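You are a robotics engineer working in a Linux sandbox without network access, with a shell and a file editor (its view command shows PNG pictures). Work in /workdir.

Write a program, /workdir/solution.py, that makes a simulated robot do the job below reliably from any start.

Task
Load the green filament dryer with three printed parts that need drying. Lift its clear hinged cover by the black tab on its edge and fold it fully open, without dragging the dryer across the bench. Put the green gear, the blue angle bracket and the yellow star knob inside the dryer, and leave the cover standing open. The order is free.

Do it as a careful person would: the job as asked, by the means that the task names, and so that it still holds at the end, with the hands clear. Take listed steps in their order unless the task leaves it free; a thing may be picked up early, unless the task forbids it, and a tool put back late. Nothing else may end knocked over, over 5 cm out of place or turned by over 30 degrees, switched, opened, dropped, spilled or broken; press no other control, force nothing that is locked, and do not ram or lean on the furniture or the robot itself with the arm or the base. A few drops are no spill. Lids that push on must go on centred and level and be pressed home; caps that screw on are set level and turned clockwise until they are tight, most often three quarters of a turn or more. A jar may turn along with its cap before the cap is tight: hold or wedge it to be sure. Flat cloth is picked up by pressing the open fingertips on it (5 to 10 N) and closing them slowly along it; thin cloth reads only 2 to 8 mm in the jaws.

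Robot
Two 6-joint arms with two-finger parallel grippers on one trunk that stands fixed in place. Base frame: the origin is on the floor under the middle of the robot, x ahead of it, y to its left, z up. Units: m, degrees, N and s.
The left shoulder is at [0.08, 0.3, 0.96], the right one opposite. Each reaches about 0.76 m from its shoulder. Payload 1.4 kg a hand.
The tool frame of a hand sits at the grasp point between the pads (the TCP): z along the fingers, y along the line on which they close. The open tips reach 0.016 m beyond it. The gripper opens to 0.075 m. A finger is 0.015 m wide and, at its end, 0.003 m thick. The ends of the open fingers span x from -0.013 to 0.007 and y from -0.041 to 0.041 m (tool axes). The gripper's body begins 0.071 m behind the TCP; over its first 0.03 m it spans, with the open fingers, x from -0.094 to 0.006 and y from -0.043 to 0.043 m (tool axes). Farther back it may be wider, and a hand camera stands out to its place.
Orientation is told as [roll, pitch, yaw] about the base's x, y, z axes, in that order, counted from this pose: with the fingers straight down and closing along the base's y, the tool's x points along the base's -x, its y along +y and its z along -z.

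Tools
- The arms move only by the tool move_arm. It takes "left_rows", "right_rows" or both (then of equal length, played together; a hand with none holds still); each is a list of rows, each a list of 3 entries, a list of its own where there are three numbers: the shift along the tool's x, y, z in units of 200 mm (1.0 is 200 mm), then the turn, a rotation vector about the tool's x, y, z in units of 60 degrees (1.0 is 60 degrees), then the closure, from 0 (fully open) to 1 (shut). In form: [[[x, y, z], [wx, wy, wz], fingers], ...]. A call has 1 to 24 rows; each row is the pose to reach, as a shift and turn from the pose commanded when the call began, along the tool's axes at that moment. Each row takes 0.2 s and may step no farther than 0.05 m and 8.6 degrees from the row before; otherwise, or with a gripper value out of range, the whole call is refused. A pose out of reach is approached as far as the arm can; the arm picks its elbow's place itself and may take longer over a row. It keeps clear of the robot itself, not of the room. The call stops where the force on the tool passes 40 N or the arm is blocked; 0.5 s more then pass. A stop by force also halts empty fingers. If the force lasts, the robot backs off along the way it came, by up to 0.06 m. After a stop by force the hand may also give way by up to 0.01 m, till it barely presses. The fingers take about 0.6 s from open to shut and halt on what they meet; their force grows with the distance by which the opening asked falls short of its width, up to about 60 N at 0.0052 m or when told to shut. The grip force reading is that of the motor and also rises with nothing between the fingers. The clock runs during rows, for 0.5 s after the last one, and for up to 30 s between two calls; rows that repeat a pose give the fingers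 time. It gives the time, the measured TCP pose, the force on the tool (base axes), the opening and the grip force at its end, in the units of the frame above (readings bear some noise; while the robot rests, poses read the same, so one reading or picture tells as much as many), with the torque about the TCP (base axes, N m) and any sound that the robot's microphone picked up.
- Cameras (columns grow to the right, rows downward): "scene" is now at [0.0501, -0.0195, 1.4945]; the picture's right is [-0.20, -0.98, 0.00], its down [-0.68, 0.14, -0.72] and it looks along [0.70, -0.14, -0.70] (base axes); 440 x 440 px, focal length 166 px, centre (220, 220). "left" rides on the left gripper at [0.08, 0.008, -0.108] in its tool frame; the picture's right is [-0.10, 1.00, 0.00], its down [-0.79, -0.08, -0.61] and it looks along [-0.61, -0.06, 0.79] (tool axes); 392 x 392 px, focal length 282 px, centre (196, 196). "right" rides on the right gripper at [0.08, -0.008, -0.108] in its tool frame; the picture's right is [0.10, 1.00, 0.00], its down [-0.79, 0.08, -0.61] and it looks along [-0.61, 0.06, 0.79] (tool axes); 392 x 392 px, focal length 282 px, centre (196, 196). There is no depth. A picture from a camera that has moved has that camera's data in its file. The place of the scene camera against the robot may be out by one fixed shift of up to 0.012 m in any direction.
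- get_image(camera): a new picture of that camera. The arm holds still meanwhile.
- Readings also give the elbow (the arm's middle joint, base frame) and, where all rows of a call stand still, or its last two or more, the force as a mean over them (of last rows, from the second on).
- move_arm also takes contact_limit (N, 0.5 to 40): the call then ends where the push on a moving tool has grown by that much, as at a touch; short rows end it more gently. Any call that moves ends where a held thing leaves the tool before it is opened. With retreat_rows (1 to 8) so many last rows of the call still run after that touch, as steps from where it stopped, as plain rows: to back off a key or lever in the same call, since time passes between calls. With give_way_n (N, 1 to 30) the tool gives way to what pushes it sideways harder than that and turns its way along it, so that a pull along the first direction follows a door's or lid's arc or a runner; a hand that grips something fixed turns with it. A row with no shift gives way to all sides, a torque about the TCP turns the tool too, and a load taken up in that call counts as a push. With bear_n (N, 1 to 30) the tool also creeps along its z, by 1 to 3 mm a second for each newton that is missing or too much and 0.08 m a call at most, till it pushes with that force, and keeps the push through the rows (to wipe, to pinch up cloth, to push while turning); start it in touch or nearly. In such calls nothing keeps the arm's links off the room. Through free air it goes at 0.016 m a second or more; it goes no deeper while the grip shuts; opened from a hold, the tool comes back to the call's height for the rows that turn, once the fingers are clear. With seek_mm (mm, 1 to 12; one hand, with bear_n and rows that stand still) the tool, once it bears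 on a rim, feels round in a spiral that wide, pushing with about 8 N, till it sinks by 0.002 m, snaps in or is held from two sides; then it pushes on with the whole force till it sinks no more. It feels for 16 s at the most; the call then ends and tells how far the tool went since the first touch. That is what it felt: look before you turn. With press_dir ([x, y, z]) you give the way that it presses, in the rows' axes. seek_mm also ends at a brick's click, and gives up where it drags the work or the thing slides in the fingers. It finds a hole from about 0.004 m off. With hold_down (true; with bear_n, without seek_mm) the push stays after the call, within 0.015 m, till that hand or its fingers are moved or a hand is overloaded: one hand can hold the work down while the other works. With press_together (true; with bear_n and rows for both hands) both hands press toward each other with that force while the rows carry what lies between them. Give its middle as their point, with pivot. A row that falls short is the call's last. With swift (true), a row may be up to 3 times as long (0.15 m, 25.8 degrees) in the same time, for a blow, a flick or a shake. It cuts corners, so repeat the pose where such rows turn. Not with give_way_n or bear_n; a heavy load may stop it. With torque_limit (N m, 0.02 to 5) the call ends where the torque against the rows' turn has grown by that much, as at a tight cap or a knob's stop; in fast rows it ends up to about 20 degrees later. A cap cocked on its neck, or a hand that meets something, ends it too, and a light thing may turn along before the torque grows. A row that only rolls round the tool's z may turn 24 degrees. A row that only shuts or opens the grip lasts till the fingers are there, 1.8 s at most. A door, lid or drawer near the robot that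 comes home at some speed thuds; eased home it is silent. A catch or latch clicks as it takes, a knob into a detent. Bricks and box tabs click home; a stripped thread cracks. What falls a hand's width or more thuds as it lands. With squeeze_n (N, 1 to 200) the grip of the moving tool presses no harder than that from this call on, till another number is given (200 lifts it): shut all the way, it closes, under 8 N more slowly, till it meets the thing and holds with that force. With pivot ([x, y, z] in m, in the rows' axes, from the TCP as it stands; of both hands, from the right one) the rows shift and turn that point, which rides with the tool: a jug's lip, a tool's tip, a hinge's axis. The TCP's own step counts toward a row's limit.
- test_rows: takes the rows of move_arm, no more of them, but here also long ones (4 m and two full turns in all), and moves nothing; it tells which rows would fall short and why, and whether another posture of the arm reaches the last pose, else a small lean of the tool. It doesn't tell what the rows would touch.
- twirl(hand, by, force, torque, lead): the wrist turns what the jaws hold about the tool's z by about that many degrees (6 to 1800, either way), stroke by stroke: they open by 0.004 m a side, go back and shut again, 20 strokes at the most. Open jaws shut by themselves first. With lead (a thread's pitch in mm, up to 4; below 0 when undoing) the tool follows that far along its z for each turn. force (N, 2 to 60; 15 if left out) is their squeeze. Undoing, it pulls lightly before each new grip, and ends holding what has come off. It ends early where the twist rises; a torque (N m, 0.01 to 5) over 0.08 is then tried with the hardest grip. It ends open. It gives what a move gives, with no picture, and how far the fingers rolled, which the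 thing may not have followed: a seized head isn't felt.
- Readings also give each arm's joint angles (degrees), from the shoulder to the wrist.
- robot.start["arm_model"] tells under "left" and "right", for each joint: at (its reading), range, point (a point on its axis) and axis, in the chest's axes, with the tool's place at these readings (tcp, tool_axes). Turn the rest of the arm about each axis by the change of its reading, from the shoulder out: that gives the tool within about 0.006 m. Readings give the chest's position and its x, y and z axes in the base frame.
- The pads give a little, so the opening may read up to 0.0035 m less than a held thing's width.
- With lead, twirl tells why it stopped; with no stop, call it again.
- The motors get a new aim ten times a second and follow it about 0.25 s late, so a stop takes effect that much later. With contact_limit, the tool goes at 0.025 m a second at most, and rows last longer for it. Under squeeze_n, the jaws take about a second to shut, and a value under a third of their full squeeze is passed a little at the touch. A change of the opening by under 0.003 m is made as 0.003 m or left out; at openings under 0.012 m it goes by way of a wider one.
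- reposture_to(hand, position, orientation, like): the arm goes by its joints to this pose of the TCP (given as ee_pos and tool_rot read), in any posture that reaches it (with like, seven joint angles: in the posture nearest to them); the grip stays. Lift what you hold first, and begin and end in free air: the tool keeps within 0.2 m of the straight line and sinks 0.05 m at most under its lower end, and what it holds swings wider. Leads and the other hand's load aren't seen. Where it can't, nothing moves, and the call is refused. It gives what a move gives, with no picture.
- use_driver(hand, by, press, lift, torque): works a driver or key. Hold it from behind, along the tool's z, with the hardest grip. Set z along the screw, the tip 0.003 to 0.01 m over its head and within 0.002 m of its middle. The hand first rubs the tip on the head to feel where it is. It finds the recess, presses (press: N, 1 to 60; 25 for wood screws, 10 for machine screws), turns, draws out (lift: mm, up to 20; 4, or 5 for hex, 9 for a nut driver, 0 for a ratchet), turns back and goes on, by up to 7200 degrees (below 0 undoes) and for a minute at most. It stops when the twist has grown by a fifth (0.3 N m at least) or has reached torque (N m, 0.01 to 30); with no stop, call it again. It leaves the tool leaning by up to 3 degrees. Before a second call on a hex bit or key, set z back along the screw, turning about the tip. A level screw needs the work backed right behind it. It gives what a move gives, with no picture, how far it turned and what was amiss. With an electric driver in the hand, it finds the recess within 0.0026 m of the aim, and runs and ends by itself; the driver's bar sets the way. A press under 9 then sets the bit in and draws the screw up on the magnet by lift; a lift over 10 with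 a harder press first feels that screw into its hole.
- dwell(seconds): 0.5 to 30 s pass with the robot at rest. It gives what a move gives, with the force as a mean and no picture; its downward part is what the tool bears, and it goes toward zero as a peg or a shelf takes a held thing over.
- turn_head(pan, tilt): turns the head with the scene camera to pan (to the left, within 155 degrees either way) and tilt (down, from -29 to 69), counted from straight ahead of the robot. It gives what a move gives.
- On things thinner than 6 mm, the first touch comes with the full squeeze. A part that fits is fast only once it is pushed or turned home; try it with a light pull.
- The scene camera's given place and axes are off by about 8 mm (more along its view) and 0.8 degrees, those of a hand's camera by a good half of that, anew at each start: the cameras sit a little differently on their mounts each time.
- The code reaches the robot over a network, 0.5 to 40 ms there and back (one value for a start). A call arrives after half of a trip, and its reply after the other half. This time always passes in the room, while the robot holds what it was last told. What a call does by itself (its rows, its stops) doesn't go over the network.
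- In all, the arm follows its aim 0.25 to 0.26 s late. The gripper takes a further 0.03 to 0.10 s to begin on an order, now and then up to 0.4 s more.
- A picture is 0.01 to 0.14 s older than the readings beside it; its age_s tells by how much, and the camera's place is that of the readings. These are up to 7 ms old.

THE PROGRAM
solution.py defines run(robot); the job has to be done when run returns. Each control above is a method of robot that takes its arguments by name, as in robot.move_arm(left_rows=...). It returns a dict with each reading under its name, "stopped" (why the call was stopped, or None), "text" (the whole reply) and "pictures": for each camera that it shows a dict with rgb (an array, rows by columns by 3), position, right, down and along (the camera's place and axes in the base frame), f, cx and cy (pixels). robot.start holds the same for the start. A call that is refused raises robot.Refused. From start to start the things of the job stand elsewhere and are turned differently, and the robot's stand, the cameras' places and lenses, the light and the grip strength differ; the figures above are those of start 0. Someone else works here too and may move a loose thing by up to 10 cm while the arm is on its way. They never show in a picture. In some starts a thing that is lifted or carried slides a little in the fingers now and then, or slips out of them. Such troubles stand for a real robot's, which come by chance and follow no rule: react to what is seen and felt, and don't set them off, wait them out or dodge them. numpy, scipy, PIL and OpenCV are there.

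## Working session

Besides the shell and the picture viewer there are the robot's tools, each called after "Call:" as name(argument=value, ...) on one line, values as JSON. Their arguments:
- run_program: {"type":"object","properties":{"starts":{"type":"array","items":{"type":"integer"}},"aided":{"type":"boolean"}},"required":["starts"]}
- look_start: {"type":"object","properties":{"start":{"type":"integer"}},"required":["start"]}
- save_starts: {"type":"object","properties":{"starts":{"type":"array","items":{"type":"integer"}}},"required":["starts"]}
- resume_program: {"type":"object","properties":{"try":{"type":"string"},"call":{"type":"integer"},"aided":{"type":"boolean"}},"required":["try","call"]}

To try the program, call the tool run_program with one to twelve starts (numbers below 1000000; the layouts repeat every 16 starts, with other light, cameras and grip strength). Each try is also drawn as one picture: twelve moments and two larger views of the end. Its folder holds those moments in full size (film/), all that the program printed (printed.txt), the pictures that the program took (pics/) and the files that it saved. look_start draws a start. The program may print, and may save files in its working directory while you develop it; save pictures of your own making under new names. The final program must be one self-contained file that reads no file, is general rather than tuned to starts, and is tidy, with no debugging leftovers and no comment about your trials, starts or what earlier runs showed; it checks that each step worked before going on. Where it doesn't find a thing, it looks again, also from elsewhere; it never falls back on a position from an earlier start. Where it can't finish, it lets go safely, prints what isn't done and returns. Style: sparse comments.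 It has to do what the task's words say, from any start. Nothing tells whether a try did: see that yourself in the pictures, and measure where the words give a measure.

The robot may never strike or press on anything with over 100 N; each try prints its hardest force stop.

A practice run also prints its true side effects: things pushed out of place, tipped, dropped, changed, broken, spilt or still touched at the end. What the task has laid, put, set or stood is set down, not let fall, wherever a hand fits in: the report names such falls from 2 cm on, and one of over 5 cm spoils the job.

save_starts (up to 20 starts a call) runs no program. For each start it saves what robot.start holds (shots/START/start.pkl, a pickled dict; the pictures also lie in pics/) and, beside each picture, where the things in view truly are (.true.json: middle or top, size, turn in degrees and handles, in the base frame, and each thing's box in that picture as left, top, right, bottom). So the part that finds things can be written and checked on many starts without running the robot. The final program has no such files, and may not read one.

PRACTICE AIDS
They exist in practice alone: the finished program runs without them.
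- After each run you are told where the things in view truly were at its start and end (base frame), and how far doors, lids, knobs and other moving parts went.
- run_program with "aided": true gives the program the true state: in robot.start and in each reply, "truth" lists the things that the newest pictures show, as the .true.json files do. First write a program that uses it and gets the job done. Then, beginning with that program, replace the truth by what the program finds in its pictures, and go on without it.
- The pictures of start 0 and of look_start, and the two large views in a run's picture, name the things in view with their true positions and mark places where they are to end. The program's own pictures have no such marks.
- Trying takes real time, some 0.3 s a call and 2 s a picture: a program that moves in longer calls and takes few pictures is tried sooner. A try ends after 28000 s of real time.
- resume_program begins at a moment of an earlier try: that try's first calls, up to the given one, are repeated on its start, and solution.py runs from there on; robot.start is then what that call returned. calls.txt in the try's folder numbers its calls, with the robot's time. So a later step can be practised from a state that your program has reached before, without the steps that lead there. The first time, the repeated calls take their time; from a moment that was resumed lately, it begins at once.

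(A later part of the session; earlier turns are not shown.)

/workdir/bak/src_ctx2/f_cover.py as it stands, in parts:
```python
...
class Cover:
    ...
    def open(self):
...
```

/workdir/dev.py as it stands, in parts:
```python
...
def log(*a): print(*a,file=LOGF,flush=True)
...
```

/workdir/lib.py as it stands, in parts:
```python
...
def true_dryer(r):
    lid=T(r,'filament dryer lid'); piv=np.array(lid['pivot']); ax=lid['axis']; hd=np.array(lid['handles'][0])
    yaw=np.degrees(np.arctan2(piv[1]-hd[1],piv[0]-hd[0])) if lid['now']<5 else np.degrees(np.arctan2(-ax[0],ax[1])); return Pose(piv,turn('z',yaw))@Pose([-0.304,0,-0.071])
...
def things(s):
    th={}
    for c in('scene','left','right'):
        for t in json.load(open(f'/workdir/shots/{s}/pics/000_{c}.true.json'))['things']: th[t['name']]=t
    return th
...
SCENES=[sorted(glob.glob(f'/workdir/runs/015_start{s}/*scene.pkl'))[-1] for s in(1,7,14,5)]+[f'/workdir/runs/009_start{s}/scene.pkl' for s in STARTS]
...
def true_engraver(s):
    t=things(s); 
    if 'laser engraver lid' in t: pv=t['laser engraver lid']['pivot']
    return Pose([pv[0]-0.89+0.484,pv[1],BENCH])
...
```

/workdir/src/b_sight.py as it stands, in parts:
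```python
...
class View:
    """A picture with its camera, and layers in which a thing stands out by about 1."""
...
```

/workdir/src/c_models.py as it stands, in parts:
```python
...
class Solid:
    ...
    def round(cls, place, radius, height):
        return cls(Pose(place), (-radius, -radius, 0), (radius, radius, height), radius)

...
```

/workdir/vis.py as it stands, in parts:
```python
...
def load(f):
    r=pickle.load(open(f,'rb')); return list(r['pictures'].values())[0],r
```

View /workdir/pics/m.png

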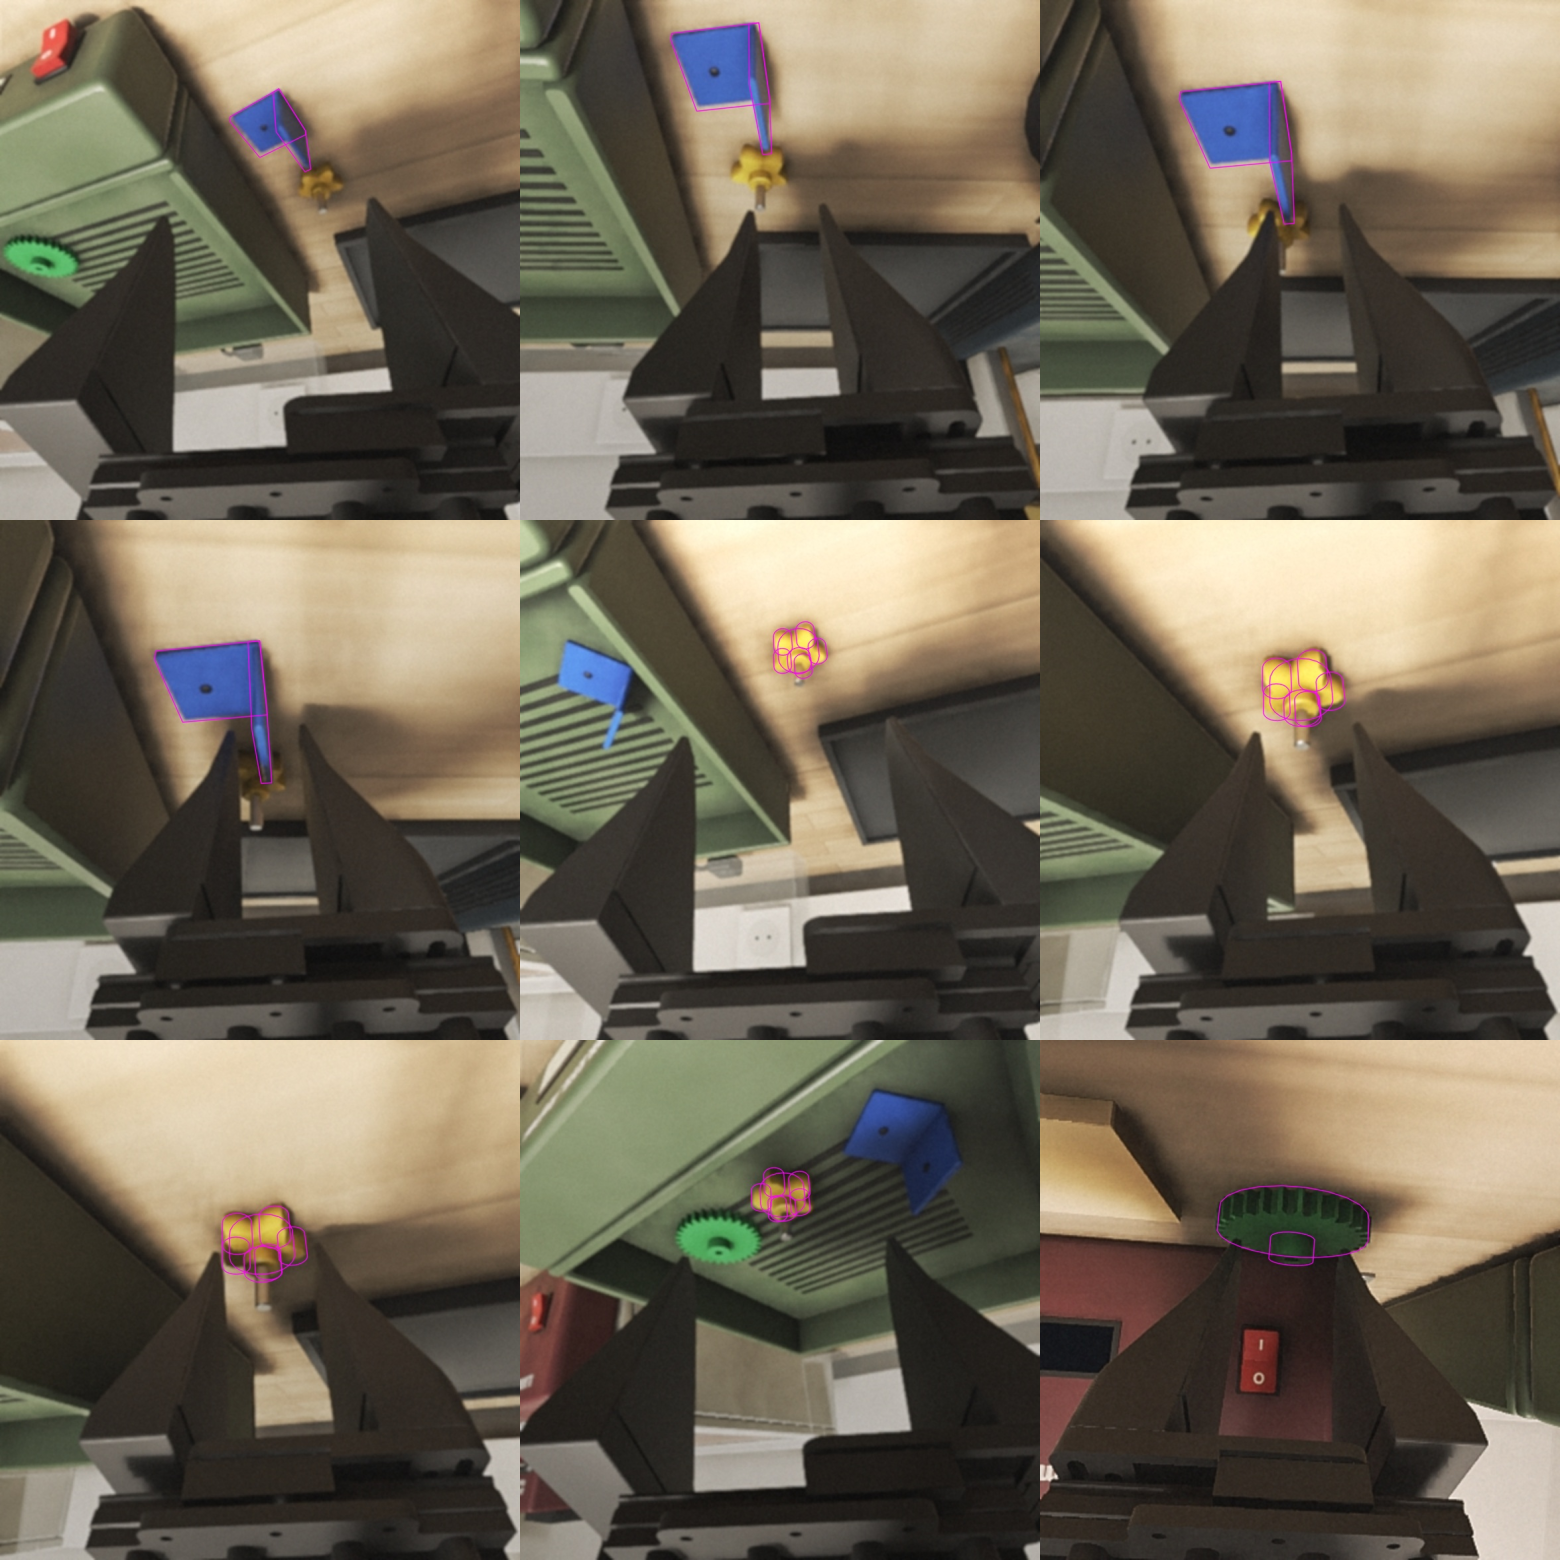

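```bash
cd /workdir && cat > sh.sh <<'E'
#!/bin/bash
# sh.sh RUN from to
grep -v -E 'calibrate|find_neighbours' runs/$1/dev.txt | sed -n "$2,$3p" | sed -E 's/np.float64//g; s/[a-z_]*>(stow|open_cover|lift)>//; s/gap ([0-9.]+) ([0-9.]+)/g\1 \2/; s/ +/ /g; s/\. /  /g; s/ +/ /g; s/; the commanded pose is now the measured one//; s/, 0.885\]/]/; s/load_parts>//; s/open_cover>//' | cut -c1-${4:-170}
E
./sh.sh 016_start0 1 150 130 | sed -E 's/lid [-0-9.]+ \(.*//'
```

```text
1 l 1.2 start [0.305 0.303 0.991] e [-1 -0 -4.] F [-1 1 -3.] g0.075 0.0 
1 r 1.2 start [ 0.303 -0.303 0.989] e [-3 -1 -5.] F [-2 1 -4.] g0.075 0.0 
2 l 3.6 start [0.269 0.359 1.121] e [-1 -1 1.] F [1 1 3.] g0.075 0.1 
2 r 3.6 start [ 0.27 -0.36 1.121] e [-0 0 1.] F [-1 -2 4.] g0.075 0.1 
5 l 6.7 start [0.202 0.52 1.048] e [ 2 -0 -2.] F [-2 -4 -5.] g0.075 0.0 
5 r 6.7 start [ 0.201 -0.518 1.049] e [ 1 2 -1.] F [-1 4 -5.] g0.075 0.1 
 fit 3 overview>best_fit olive share 0.41 at [ 0.5238 -0.3173 0.8723] moved [31 1.4 22.1] [-0.1 0 -3.4]
 fit 4 overview>best_fit olive share 0.38 at [0.5766 0.6522 0.8654] moved [11.4 4.1 15.2] [0 0.1 5.5]
 fit 5 overview>best_fit olive share 0.24 at [ 0.522 -0.6355 0.8599] moved [13.5 0.6 9.7] [0 0 6.4]
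 fit 6 overview>best_fit olive share 0.79 at [0.3878 0.0132 0.855 ] moved [-2.8 -0.4 4.8] [-0.1 -0.2 -0.5]
 fit 7 overview>best_fit olive share 0.06 at [ 0.8278 -0.6304 0.8439] moved [-1.3 2.2 -6.2] [ 0 -0 -7.6]
 fit 8 overview>best_fit olive share 0.03 at [ 0.8281 -0.5756 0.8582] moved [-0.8 -8.6 8 ] [-0 -0 -7.]
 neighbours [ 0.47 -0.398 0.85 ] [0.452 0.422 0.851]
 fit 15 cover_state dark share 0.28 at [0.6716 0.0108 0.8818] moved [-20.3 0.1 -38.2] [-0 -0.1 0 ]
 fit 16 cover_state dark share 1.00 at [0.6906 0.0112 0.9194] moved [-1.3 0.5 -0.6] [-0 -0.1 -0 ]
7 r 15.1 hold_down>face_dryer>travel [ 0.336 -0.006 0.982] e [-2 0 2.] F [1 2 2.] g0.075 0.1 
 fit 17 hold_down>face_dryer>sight_dryer olive share 0.81 at [0.4037 0.009 0.8533] moved [15.8 -4.2 3.3] [ 3.7 0.1 -2.3]
 survey True [ 0.8 0.3 0.1 1.1 -1.2 2.7] [ 0.3989 -0.0005 -0.3698]
9 r 17.5 hold_down>swing [ 0.369 -0.105 0.978] e [ 0 0 -1.] F [2 3 2.] g0.075 0.0 
 fit 18 hold_down>sight_dryer olive share 0.64 at [0.3989 0.0035 0.8474] moved [-0 4 -2.6] [0.3 0.7 0 ]
 survey True [ 0.2 0.4 -0.2 0.7 -1 3.6] [ 0.4032 -0.0002 -0.1159]
11 r 19.2 hold_down>swing [ 0.41 -0.107 0.961] e [-4 -3 -1.] F [-1 0 1.] g0.0 43.0 
12 r 20.1 hold_down>settle>shift [ 0.419 -0.101 0.951] e [0 0 6.] F [-0 0 2.] g0.0 43.0 
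13 r 20.9 hold_down>settle>shift [ 0.415 -0.104 0.944] e [1 1 5.] F [3 1 3.] g0.0 43.4 
14 r 22.2 hold_down>shift [ 0.416 -0.102 0.936] e [ 3 3 13.] F [1 0 6.] g0.0 42.7 
15 r 23.3 hold_down [ 0.417 -0.103 0.935] e [ 9 9 26.] F [-2 -1 10.] g0.0 43.0 
16 l 28.3 take_tab>face_dryer>travel [0.353 0.022 0.982] e [-0 2 2.] F [-2 3 -0.] g0.075 0.0 
 fit 19 take_tab>face_dryer>sight_dryer olive share 0.76 at [ 0.4024 -0.011 0.8526] moved [ -0.8 -10.8 2.6] [-3.5 1.3 2.4]
 survey True [-0.6 0.2 0.2 -0 1.8 -3.3] [ 0.404 -0.0009 -0.1134]
18 l 30.1 take_tab>swing [0.389 0.001 0.959] e [-5 2 2.] F [-4 3 -0.] g0.075 0.2 
 fit 20 take_tab>sight_dryer olive share 0.73 at [0.4051 0.0006 0.8498] moved [ 1 1.5 -0.2] [-0.1 -0.6 0.6]
 survey True [-0.6 0.2 0.2 0.3 1.6 -3.3] [ 0.4031 -0 0.0058]
20 l 31.9 take_tab>settle>shift [ 0.412 -0 0.945] e [-3 1 1.] F [ 2 -4 0.] g0.075 0.0 
21 l 32.7 take_tab>settle>shift [ 0.413 -0 0.945] e [-1 -0 0.] F [-3 2 -1.] g0.075 0.1 
22 l 33.4 take_tab>settle>shift [ 0.412 -0 0.945] e [ 0 -1 -0.] F [ 2 -3 1.] g0.075 0.1 
 fit 21 take_tab>sight_dryer olive share 0.86 at [ 0.401 -0.0007 0.8507] moved [-2.1 -0.7 0.7] [-0.4 0.1 -0.3]
 survey True [-0.5 0.3 0.1 0.3 1.7 -3.4] [ 0.4031 0.0002 -0.0434]
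24 l 34.7 take_tab>settle>shift [0.418 0.004 0.941] e [-3 3 2.] F [-3 4 -1.] g0.075 0.0 
25 l 35.4 take_tab>settle>shift [0.422 0 0.938] e [-2 3 1.] F [-4 3 -2.] g0.075 0.0 
26 l 37.0 take_tab>grip [0.422 0.001 0.938] e [-2 3 1.] F [-4 3 1.] g0.056 43.7 
27 l 38.3 unlatch [ 0.422 -0 0.94 ] e [ -7 10 -28.] F [ 2 -2 -5.] g0.056 43.4 
27 r 38.3 unlatch [ 0.417 -0.103 0.935] e [12 12 32.] F [-3 -2 12.] g0.0 42.5 
28 l 39.1 unlatch [ 0.421 -0.001 0.941] e [ -9 11 -35.] F [ 5 -4 -7.] g0.056 43.4 
28 r 39.1 unlatch [ 0.417 -0.104 0.934] e [15 16 38.] F [-3 -2 13.] g0.0 42.9 
29 l 39.9 unlatch [ 0.421 -0.001 0.942] e [-10 13 -43.] F [ 5 -3 -8.] g0.056 43.2 
29 r 39.9 unlatch [ 0.417 -0.104 0.934] e [18 19 44.] F [-4 -2 15.] g0.0 42.8 
30 l 40.6 unlatch [ 0.421 -0.001 0.942] e [-10 14 -51.] F [ 1 2 -12.] g0.056 42.9 
30 r 40.6 unlatch [ 0.417 -0.104 0.934] e [21 22 50.] F [-6 -2 16.] g0.0 42.8 
31 l 41.3 unlatch [ 0.421 -0.001 0.943] e [-11 15 -58.] F [ 2 4 -15.] g0.056 43.3 
31 r 41.3 unlatch [ 0.417 -0.104 0.933] e [24 26 56.] F [-7 -4 16.] g0.0 42.9 
32 l 42.0 unlatch [ 0.421 -0.001 0.943] e [-11 17 -66.] F [ 4 1 -15.] g0.056 44.3 
32 r 42.0 unlatch [ 0.417 -0.104 0.932] e [28 30 61.] F [-7 -4 19.] g0.0 43.0 
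33 l 42.8 unlatch [ 0.421 -0.001 0.943] e [-12 18 -73.] F [ 3 4 -17.] g0.056 43.4 
33 r 42.8 unlatch [ 0.416 -0.104 0.929] e [31 33 64.] F [-8 -4 20.] g0.0 43.7 
34 l 43.5 unlatch [ 0.428 -0.002 0.993] e [ -5 19 -32.] F [ 1 4 -5.] g0.056 43.8 
34 r 43.5 unlatch [ 0.417 -0.105 0.928] e [36 37 69.] F [-9 -4 22.] g0.0 42.5 
35 l 44.8 swing_up [0.434 0 1.009] e [ 1 -1 7.] F [-2 6 -3.] g0.056 23.8 
35 r 44.8 swing_up [ 0.417 -0.103 0.934] e [15 16 38.] F [-3 -3 13.] g0.0 42.7 
37 l 53.4 swing_up [0.702 0.003 1.195] e [-1 3 4.] F [-13 7 -4.] g0.056 24.5 
38 l 54.5 stays_short>grip [0.701 0.002 1.196] e [-1 1 5.] F [ 2 -2 2.] g0.075 0.1 
40 l 61.6 stays_short>grip [0.703 0 1.194] e [ 0 -0 2.] F [ 4 -2 2.] g0.0 12.1 
41 l 62.5 withdraw [0.701 0.001 1.209] e [-1 0 7.] F [-8 5 -2.] g0.0 11.9 
42 l 63.8 withdraw [ 0.651 -0 1.213] e [ 3 -1 -1.] F [12 -8 3.] g0.0 12.1 
43 r 65.2 withdraw [ 0.417 -0.102 0.936] e [1 1 2.] F [-2 -1 0.] g0.0 42.9 
44 r 66.1 withdraw [ 0.415 -0.103 0.939] e [-1 0 -5.] F [-1 -1 -2.] g0.0 42.7 
45 r 67.6 withdraw [ 0.366 -0.102 0.989] e [ 4 1 -0.] F [5 2 2.] g0.0 43.2 
47 l 77.5 overview>park>travel [0.2 0.521 1.052] e [0 1 2.] F [-1 -2 -1.] g0.075 0.1 
48 r 82.3 overview>park>travel [ 0.201 -0.521 1.047] e [ 1 -1 -3.] F [ 1 -0 -1.] g0.0745 0.1 
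 fit 22 overview>best_fit olive share 0.95 at [0.3899 0.0137 0.8518] moved [-13.2 13.5 1.8] [ 0.1 -0 0.6]
 fit 23 overview>best_fit olive share 0.38 at [0.5759 0.6521 0.8664] moved [10.8 4 16.3] [ 0 -0 5.4]
 fit 24 overview>best_fit olive share 0.40 at [ 0.5236 -0.317 0.8725] moved [30.6 1.4 22.4] [-0.1 0 -2.8]
 fit 25 overview>best_fit olive share 0.04 at [ 0.8311 -0.5856 0.8577] moved [ 0.4 -5.6 7.6] [-0 -0 -0.3]
 fit 26 overview>best_fit olive share 0.25 at [ 0.5214 -0.6332 0.8601] moved [12.8 0.3 10 ] [0 0 5.9]
 fit 27 overview>best_fit olive share 0.95 at [0.3892 0.0139 0.8527] moved [-2.1 1.5 2.6] [0.1 0 0.5]
 fit 28 overview>best_fit olive share 0.06 at [ 0.8294 -0.612 0.8469] moved [ 0.5 2.6 -3.2] [0 0 3.7]
 neighbours [ 0.483 -0.416 0.85 ] [0.47 0.408 0.851]
 fit 35 cover_state dark share 0.99 at [ 0.7133 -0.0017 0.9238] moved [ 6.2 -1.7 3.8] [ 0 0 -0.]
50 r 88.3 find><genexpr>>inspect>travel [ 0.339 -0.204 0.959] e [-2 0 1.] F [-3 -1 -1.] g0.0745 0.1 
 recognise 10 green gear True [((0.95), 0, 3)] [ 0.3582 -0.1988 0.8494] ([0.36, -0.196, 0.858], 153.0, 0)
 plan green gear right grip 0.016 [0 0 0.013] [19 25 0.] place [ 0.107 -0.064 0.056] 0.7s
52 r 92.3 pick>travel [ 0.353 -0.199 0.925] e [-0 1 -1.] F [3 1 2.] g0.0365 0.1 
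 follow 11 green gear alike 0.94 [ 0.3584 -0.1988 0.8491] 3 moved [ 0.3 -0 -0.3] ([0.36, -0.196, 0.858], 153.0, 0)
54 r 93.6 pick>settle>shift [ 0.355 -0.201 0.895] e [-0 1 3.] F [-0 1 2.] g0.0365 0.0 
55 r 94.3 pick>settle>shift [ 0.354 -0.2 0.892] e [0 1 3.] F [0 0 2.] g0.0365 0.1 
 follow 12 green gear alike -0.00 [ 0.3584 -0.1988 0.8491] 3 moved [0 0 0.] ([0.437, -0.219, 0.858], 151.0, 0)
!! FAILED pick>follow_part it was moved
57 r 95.4 release>grip [ 0.354 -0.2 0.892] e [0 1 3.] F [ 0 -1 2.] g0.0365 0.2 
58 r 97.0 release [ 0.351 -0.201 0.933] e [-3 -0 -6.] F [-0 0 -3.] g0.0365 0.1 
59 r 98.9 find><genexpr>>inspect>travel [ 0.339 -0.205 0.957] e [-1 -1 -1.] F [-2 -1 -1.] g0.075 0.1 
 recognise 13 green gear True [((0.96), 0, -2)] [ 0.4341 -0.2217 0.8493] ([0.437, -0.219, 0.858], 151.0, 0)
61 r 100.6 find><genexpr>>inspect>travel [ 0.408 -0.227 0.987] e [-2 -0 -0.] F [-5 -0 -2.] g0.075 0.1 
 recognise 14 green gear True [((0.95), 0, -5)] [ 0.4352 -0.2239 0.8494] ([0.437, -0.219, 0.858], 151.0, 0)
 plan green gear right grip 0.016 [0 0 0.013] [-1 45 0.] place [ 0.108 -0.064 0.06 ] 0.9s
63 r 105.6 pick>travel [ 0.415 -0.223 0.924] e [ 0 1 -1.] F [4 0 2.] g0.0365 0.0 
 follow 15 green gear alike 0.94 [ 0.4347 -0.2221 0.8498] -4 moved [-0.4 1.8 0.4] ([0.437, -0.219, 0.858], 151.0, 0)
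65 r 106.9 pick>settle>shift [ 0.424 -0.221 0.895] e [1 2 3.] F [1 0 3.] g0.0365 0.1 
66 r 107.6 pick>settle>shift [ 0.422 -0.222 0.89 ] e [1 2 2.] F [-4 -1 1.] g0.0365 0.0 
 follow 16 green gear alike 0.93 [ 0.4332 -0.2225 0.8496] -5 moved [-1.6 -0.4 -0.2] ([0.437, -0.219, 0.858], 151.0, 0)
68 r 108.7 pick>settle>shift [ 0.426 -0.223 0.875] e [1 1 3.] F [0 1 2.] g0.0365 0.0 
 follow 17 green gear alike 0.93 [ 0.433 -0.2228 0.8495] -5 moved [-0.2 -0.2 -0.1] ([0.437, -0.219, 0.858], 151.0, 0)
70 r 110.8 pick>grip [ 0.427 -0.224 0.875] e [1 1 3.] F [-1 1 3.] g0.0145 22.2 
72 r 117.1 carry [ 0.51 -0.063 0.93 ] e [-1 1 6.] F [2 1 2.] g0.0145 22.3 
73 r 117.9 set_down>settle>shift [ 0.51 -0.065 0.916] e [-2 -0 2.] F [-2 -1 -1.] g0.0145 22.6 
74 r 119.0 set_down>shift [ 0.514 -0.062 0.91 ] e [1 2 7.] F [-0 0 3.] g0.0145 22.5 
75 r 120.1 set_down>release>grip [ 0.514 -0.062 0.91 ] e [1 2 7.] F [1 1 2.] g0.0375 0.0 
76 r 121.7 set_down>release [ 0.511 -0.065 0.941] e [ -2 -1 -11.] F [-0 -0 -4.] g0.0375 0.0 
77 r 124.1 find><genexpr>>inspect>travel [ 0.484 -0.078 0.987] e [-1 1 4.] F [ 2 0 -1.] g0.075 0.0 
 recognise 18 green gear True [((0.96), 0, -2)] [ 0.5212 -0.063 0.8811] ([0.522, -0.061, 0.888], 152.0, 0)
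79 r 129.6 tow>find><genexpr>>inspect>take_up>park>travel [ 0.199 -0.52 1.05 ] e [-1 -0 0.] F [ 1 0 -1.] g0.075 0.1 
80 l 133.6 find><genexpr>>inspect>travel [0.445 0.177 0.984] e [-2 1 2.] F [-4 1 -1.] g0.075 0.1 
 recognise 19 blue angle bracket True [((0.82), 0, -81), ((0.82), 0, -80), ((0.82), 0, -81), ((0.72), 0, 9)] [0.4946 0.1631 0.8499
 plan blue angle bracket left grip 0.004 [-0.016 0.011 0.026] [ 9 25 0.] place [0.129 0.069 0.066] 2.1s
82 l 141.8 pick>travel [0.497 0.19 0.941] e [-1 -2 5.] F [-3 1 -1.] g0.024 0.0 
 follow 20 blue angle bracket alike 0.85 [0.4948 0.1664 0.8482] -82 moved [ 0.1 3.3 -1.7] ([0.495, 0.16, 0.868], 10.0, 0)
84 l 143.3 pick>settle>shift [0.501 0.187 0.902] e [ 1 -3 7.] F [ 4 -0 2.] g0.024 0.0 
85 l 144.1 pick>settle>shift [0.5 0.188 0.9 ] e [ 2 -3 6.] F [-2 0 0.] g0.024 0.1 
 follow 21 blue angle bracket alike 0.88 [0.4951 0.1642 0.8459] -82 moved [ 0.3 -2.2 -2.3] ([0.495, 0.16, 0.868], 10.0, 0)
87 l 145.2 pick>settle>shift [0.499 0.185 0.881] e [1 2 6.] F [-4 2 -0.] g0.024 0.1 
88 l 145.9 pick>settle>shift [0.499 0.179 0.881] e [1 0 5.] F [-0 0 1.] g0.024 0.0 
89 l 146.6 pick>settle>shift [0.5 0.181 0.881] e [2 0 5.] F [-2 -1 1.] g0.024 0.0 
 follow 22 blue angle bracket alike 0.93 [0.4978 0.1636 0.8428] -82 moved [ 2.7 -0.6 -3.1] ([0.495, 0.16, 0.868], 10.0, 0)
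91 l 147.5 pick>settle>shift [0.499 0.18 0.878] e [-1 0 4.] F [-8 2 0.] g0.024 0.1 
92 l 148.2 pick>settle>shift [0.502 0.18 0.878] e [-2 0 3.] F [-3 1 2.] g0.024 0.1 
93 l 150.7 pick>grip [0.502 0.18 0.878] e [-2 0 3.] F [-3 0 0.] g0.0022 26.1 
95 l 157.2 carry [0.532 0.07 0.937] e [1 1 7.] F [ 1 -1 3.] g0.0022 25.7 
96 l 157.9 set_down>settle>shift [0.53 0.07 0.921] e [-1 3 2.] F [ 4 -1 2.] g0.0022 26.0 
97 l 158.6 set_down>settle>shift [0.533 0.068 0.928] e [0 2 4.] F [-8 3 -2.] g0.0022 25.8 
98 l 160.2 set_down>shift [0.532 0.068 0.909] e [1 2 1.] F [ 8 -3 4.] g0.0022 26.1 
99 l 161.3 set_down>release>grip [0.532 0.069 0.909] e [1 2 1.] F [ 2 -1 2.] g0.0253 0.0 
100 l 162.8 set_down>release [0.532 0.068 0.947] e [ 0 2 -10.] F [ 7 -2 0.] g0.0253 0.0 
101 l 165.2 find><genexpr>>inspect>travel [0.485 0.079 0.979] e [ 3 -2 -4.] F [ 7 -2 1.] g0.0747 0.0 
 recognise 23 blue angle bracket True [((0.96), 0, -142), ((0.96), 0, -143), ((0.96), 0, -143), ((0.96), 0, -142)] [0.5138 0.0677 
103 l 168.2 find><genexpr>>inspect>travel [0.51 0.186 0.975] e [ 0 -3 -7.] F [ 7 -2 2.] g0.0747 0.0 
 recognise 24 yellow star knob True [((0.87), 0, -2), ((0.87), 0, 67), ((0.87), 0, 61), ((0.87), 0, 4)] [0.5576 0.1829 0.85 ] ([0.
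 plan yellow star knob left grip 0.014 [-0.001 0 0.017] [-13 25 0.] place [0.109 0.005 0.059] 1.7s
105 l 174.4 pick>travel [0.55 0.182 0.934] e [-1 -2 4.] F [-2 0 1.] g0.0348 0.0 
 follow 25 yellow star knob alike 0.88 [0.5587 0.1817 0.8499] -3 moved [ 1.2 -1.1 -0.1] ([0.559, 0.177, 0.867], -5.0, 0)
107 l 175.8 pick>settle>shift [0.555 0.182 0.899] e [ 1 -2 8.] F [-0 0 2.] g0.0348 0.1 
108 l 176.6 pick>settle>shift [0.553 0.183 0.894] e [ 1 -2 6.] F [ 0 -0 1.] g0.0348 0.1 
 follow 26 yellow star knob alike 0.86 [0.5577 0.1809 0.8492] -4 moved [-1 -0.9 -0.7] ([0.559, 0.177, 0.867], -5.0, 0)
110 l 177.7 pick>settle>shift [0.553 0.182 0.877] e [ 1 -2 4.] F [ 1 -0 2.] g0.0348 0.1 
111 l 178.4 pick>settle>shift [0.553 0.183 0.877] e [ 2 -1 3.] F [ 5 -1 2.] g0.0348 0.1 
112 l 179.1 pick>settle>shift [0.55 0.182 0.875] e [ 0 -1 -1.] F [-3 1 -2.] g0.0348 0.1 
113 l 179.8 pick>settle>shift [0.551 0.183 0.878] e [-1 -1 -2.] F [-3 0 -1.] g0.0348 0.0 
 follow 27 yellow star knob alike 0.77 [0.5575 0.1798 0.8487] -5 moved [-0.2 -1 -0.5] ([0.559, 0.177, 0.867], -5.0, 0)
115 l 182.1 pick>grip [0.551 0.182 0.878] e [-1 -1 -1.] F [-3 0 -0.] g0.0127 19.6 
116 l 187.1 carry [0.514 0.005 0.928] e [2 0 5.] F [ 4 -2 1.] g0.0125 23.4 
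117 l 187.8 set_down>settle>shift [0.511 0.005 0.919] e [1 1 5.] F [ 3 -1 1.] g0.0125 23.6 
118 l 189.2 set_down>shift [0.51 0.006 0.908] e [-0 2 9.] F [ 6 -2 6.] g0.0125 23.2 
119 l 190.3 set_down>release>grip [0.511 0.006 0.904] e [1 2 4.] F [ 1 -0 2.] g0.0345 0.0 
```

```bash
cd /workdir && cat t3.py && python3 - <<'E'
from lib import *
ims=[]
for f in [SCENES[1],SCENES[2],SCENES[9],SCENES[13]]:
    r=pickle.load(open(f,'rb')); ims.append(r['pictures']['scene']['rgb'] if 'pictures' in r else r['rgb']); print(f)
cv2.imwrite('pics/m.png',np.hstack([cv2.resize(i,(440,440)) for i in ims[:3]])[...,::-1])
E
```

```text
from lib import *
import time
for f in SCENES:
    p,r=load(f); s=startno(f); room=fake_room(s,p,0 if '009' in f else 98); t0=time.time()
    v=room.overview(); th=things(s); E=true_engraver(s)
    o=f"{f[14:26]} eng {((room.engraver.p-E.p)*1000).round() if room.engraver else None} spool {((room.spool.p-th['filament spool']['centre'])[:2]*1000).round() if room.spool else None}"
    sh=[round(float(v.fit([("dark", [TAB], 80)], room.dryer @ cover(a), sp, 0.5, 0.5, [1])[1]),2) for a,sp in((98,.012),(0,.004))]
    print(o,sh,'t %.1f'%(time.time()-t0),[[((q-(th.get(n) or T(r,n))['centre'])[:2]*1000).round().astype(int).tolist() for q in v.spots(pt.layer,pt.level,BENCH+0.01,0.4*pt.width,1.7*pt.width)] for pt,n in zip(room.parts,('plastic gear','plastic bracket','yellow knob'))])
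/workdir/runs/015_start7/p009_scene.pkl
/workdir/runs/015_start14/p009_scene.pkl
/workdir/runs/009_start7/scene.pkl
/workdir/runs/009_start14/scene.pkl
```

View /workdir/pics/m.png

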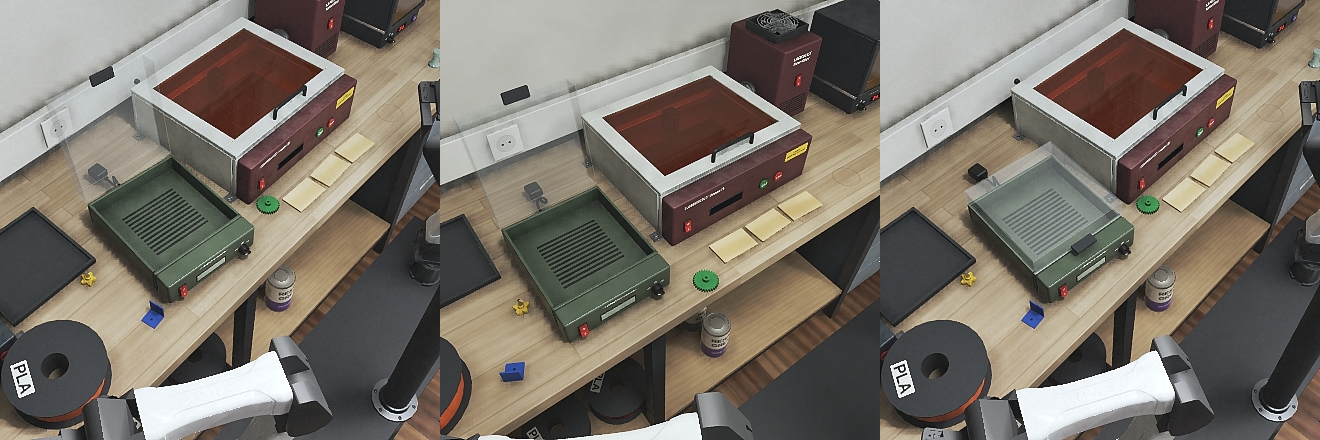

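```bash
cd /workdir && python3 - <<'E'
from lib import *
for s in range(16):
    t=things(s); E=true_engraver(s).p
    pr=[(n.replace('filament printer ',''),(np.array(v.get('centre'))-E)[:2].round(3).tolist()) for n,v in t.items() if 'printer' in n and ('key' in n or 'bed' in n)]
    f=lambda n:(np.array(t[n]['centre'])-E)[:2].round(3).tolist() if n in t else None
    print(s,E[:2].round(3),'spool',f('filament spool'),'knob',f('yellow knob'),'br',f('plastic bracket'),'gear',f('plastic gear'),'dryer',f('filament dryer'),pr[:1])
print(set(n for s in range(16) for n in things(s)))
r=pickle.load(open('runs/016_start0/p009_scene.pkl','rb')); im=r['pictures']['scene']['rgb']
cv2.imwrite('pics/m.png',cv2.resize(im[150:320,0:240],None,fx=5,fy=5,interpolation=cv2.INTER_CUBIC)[...,::-1])
E
```

```text
0 [ 0.484 -0.41 ] spool [-0.015, 0.815] knob [0.075, 0.587] br [0.011, 0.57] gear [-0.124, 0.214] dryer [0.069, 0.41] []
1 [ 0.484 -0.36 ] spool [-0.015, 0.815] knob [0.112, 0.576] br [0.013, 0.587] gear [-0.029, 0.214] dryer [0.069, 0.41] [('bed', [0.195, 0.99])]
2 [ 0.484 -0.41 ] spool [-0.015, 0.815] knob [0.039, 0.627] br [-0.023, 0.587] gear [-0.066, 0.186] dryer [0.067, 0.387] []
3 [ 0.484 -0.46 ] spool [-0.015, 0.815] knob [0.081, 0.582] br [-0.041, 0.58] gear [-0.053, 0.19] dryer [0.069, 0.41] [('bed', [0.195, 0.99])]
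4 [ 0.434 -0.46 ] spool [-0.015, 0.815] knob [0.108, 0.638] br [-0.102, 0.58] gear [-0.054, 0.21] dryer [0.069, 0.41] [('bed', [0.195, 0.99])]
5 [ 0.484 -0.41 ] spool [-0.015, 0.815] knob [0.09, 0.599] br [-0.079, 0.564] gear [-0.037, 0.207] dryer [0.054, 0.395] []
6 [ 0.534 -0.41 ] spool [-0.015, 0.815] knob [0.052, 0.58] br [-0.119, 0.629] gear [-0.1, 0.191] dryer [0.005, 0.411] []
7 [ 0.484 -0.41 ] spool [-0.015, 0.815] knob [0.123, 0.627] br None gear [-0.034, 0.187] dryer [0.08, 0.408] [('stop key', [0.092, 0.862])]
8 [ 0.484 -0.41 ] spool [-0.015, 0.815] knob [0.12, 0.586] br [-0.113, 0.6] gear [-0.032, 0.203] dryer [0.069, 0.41] []
9 [ 0.484 -0.36 ] spool [-0.015, 0.815] knob [-0.067, 0.577] br [-0.052, 0.639] gear [-0.118, 0.223] dryer [0.069, 0.41] [('bed', [0.195, 0.99])]
10 [ 0.484 -0.41 ] spool [-0.015, 0.815] knob [0.033, 0.623] br [-0.13, 0.496] gear [-0.064, 0.23] dryer [0.069, 0.41] []
11 [ 0.484 -0.46 ] spool [-0.015, 0.815] knob [-0.003, 0.573] br [-0.126, 0.622] gear [-0.129, 0.21] dryer [0.069, 0.41] [('bed', [0.195, 0.99])]
12 [ 0.484 -0.41 ] spool [-0.015, 0.815] knob [0.022, 0.587] br [-0.077, 0.63] gear [-0.05, 0.216] dryer [0.041, 0.416] []
13 [ 0.484 -0.36 ] spool [-0.015, 0.815] knob [0.058, 0.609] br [-0.031, 0.634] gear [-0.072, 0.208] dryer [0.035, 0.415] [('bed', [0.195, 0.99])]
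14 [ 0.534 -0.26 ] spool [-0.015, 0.815] knob [0.05, 0.577] br [-0.072, 0.646] gear [-0.121, 0.217] dryer [0.069, 0.41] []
15 [ 0.484 -0.41 ] spool [-0.015, 0.815] knob [0.023, 0.573] br [0.024, 0.642] gear [-0.058, 0.212] dryer [0.069, 0.41] []
{'plywood blank', 'laser engraver switch', 'filament dryer lid', 'filament dryer', 'filament spool', 'filament dryer switch', 'laser engraver lid', 'plastic gear', 'filament dryer plug', 'filament printer stop key', 'filament printer bed', 'laser engraver stop key', 'filament dryer well', 'laser engraver start key', 'plastic bracket', 'yellow knob', 'filament dryer heat dial'}
```

View /workdir/pics/m.png

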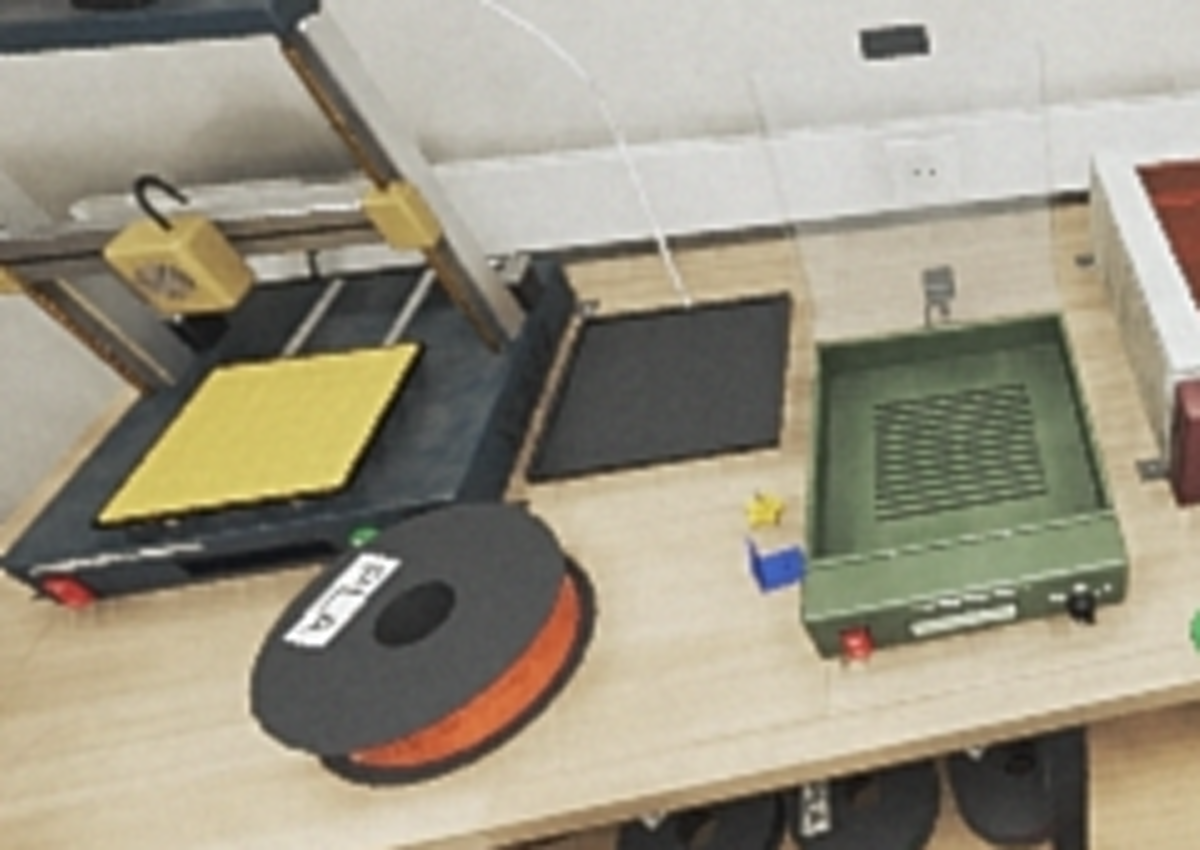

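```bash
cd /workdir && cat > t9.py <<'E'
from lib import *
fs=[f'runs/016_start0/p{n:03d}_left.pkl' for n in (19,21,23,27)]+[sorted(glob.glob(f'runs/015_start{s}/p*left.pkl'))[-1] for s in (1,7,14,5)]
rows=[]
for f in fs:
    p=pickle.load(open(f,'rb')); p=list(p['pictures'].values())[0]; v=View(p)
    r,g,b=cv2.GaussianBlur(v.rgb.astype(np.float32),(0,0),0.7).transpose(2,0,1); level=np.maximum(np.maximum(r,g),b)+20
    L=[v.layers['blue']*0.7+0.4,(b-r)/level*1.2+0.5,np.log((b+15)/(r+15))*0.6+0.5,v.layers['yellow']*0.5]
    col=[v.rgb]+[cv2.cvtColor(np.uint8(np.clip(x,0,1)*255),cv2.COLOR_GRAY2RGB) for x in L]
    rows.append(np.vstack([cv2.resize(c[0:240,70:310],(200,200),interpolation=cv2.INTER_AREA) for c in col]))
cv2.imwrite('pics/m.png',np.hstack(rows)[...,::-1])
E
python3 t9.py
```

```text
(no output)
```

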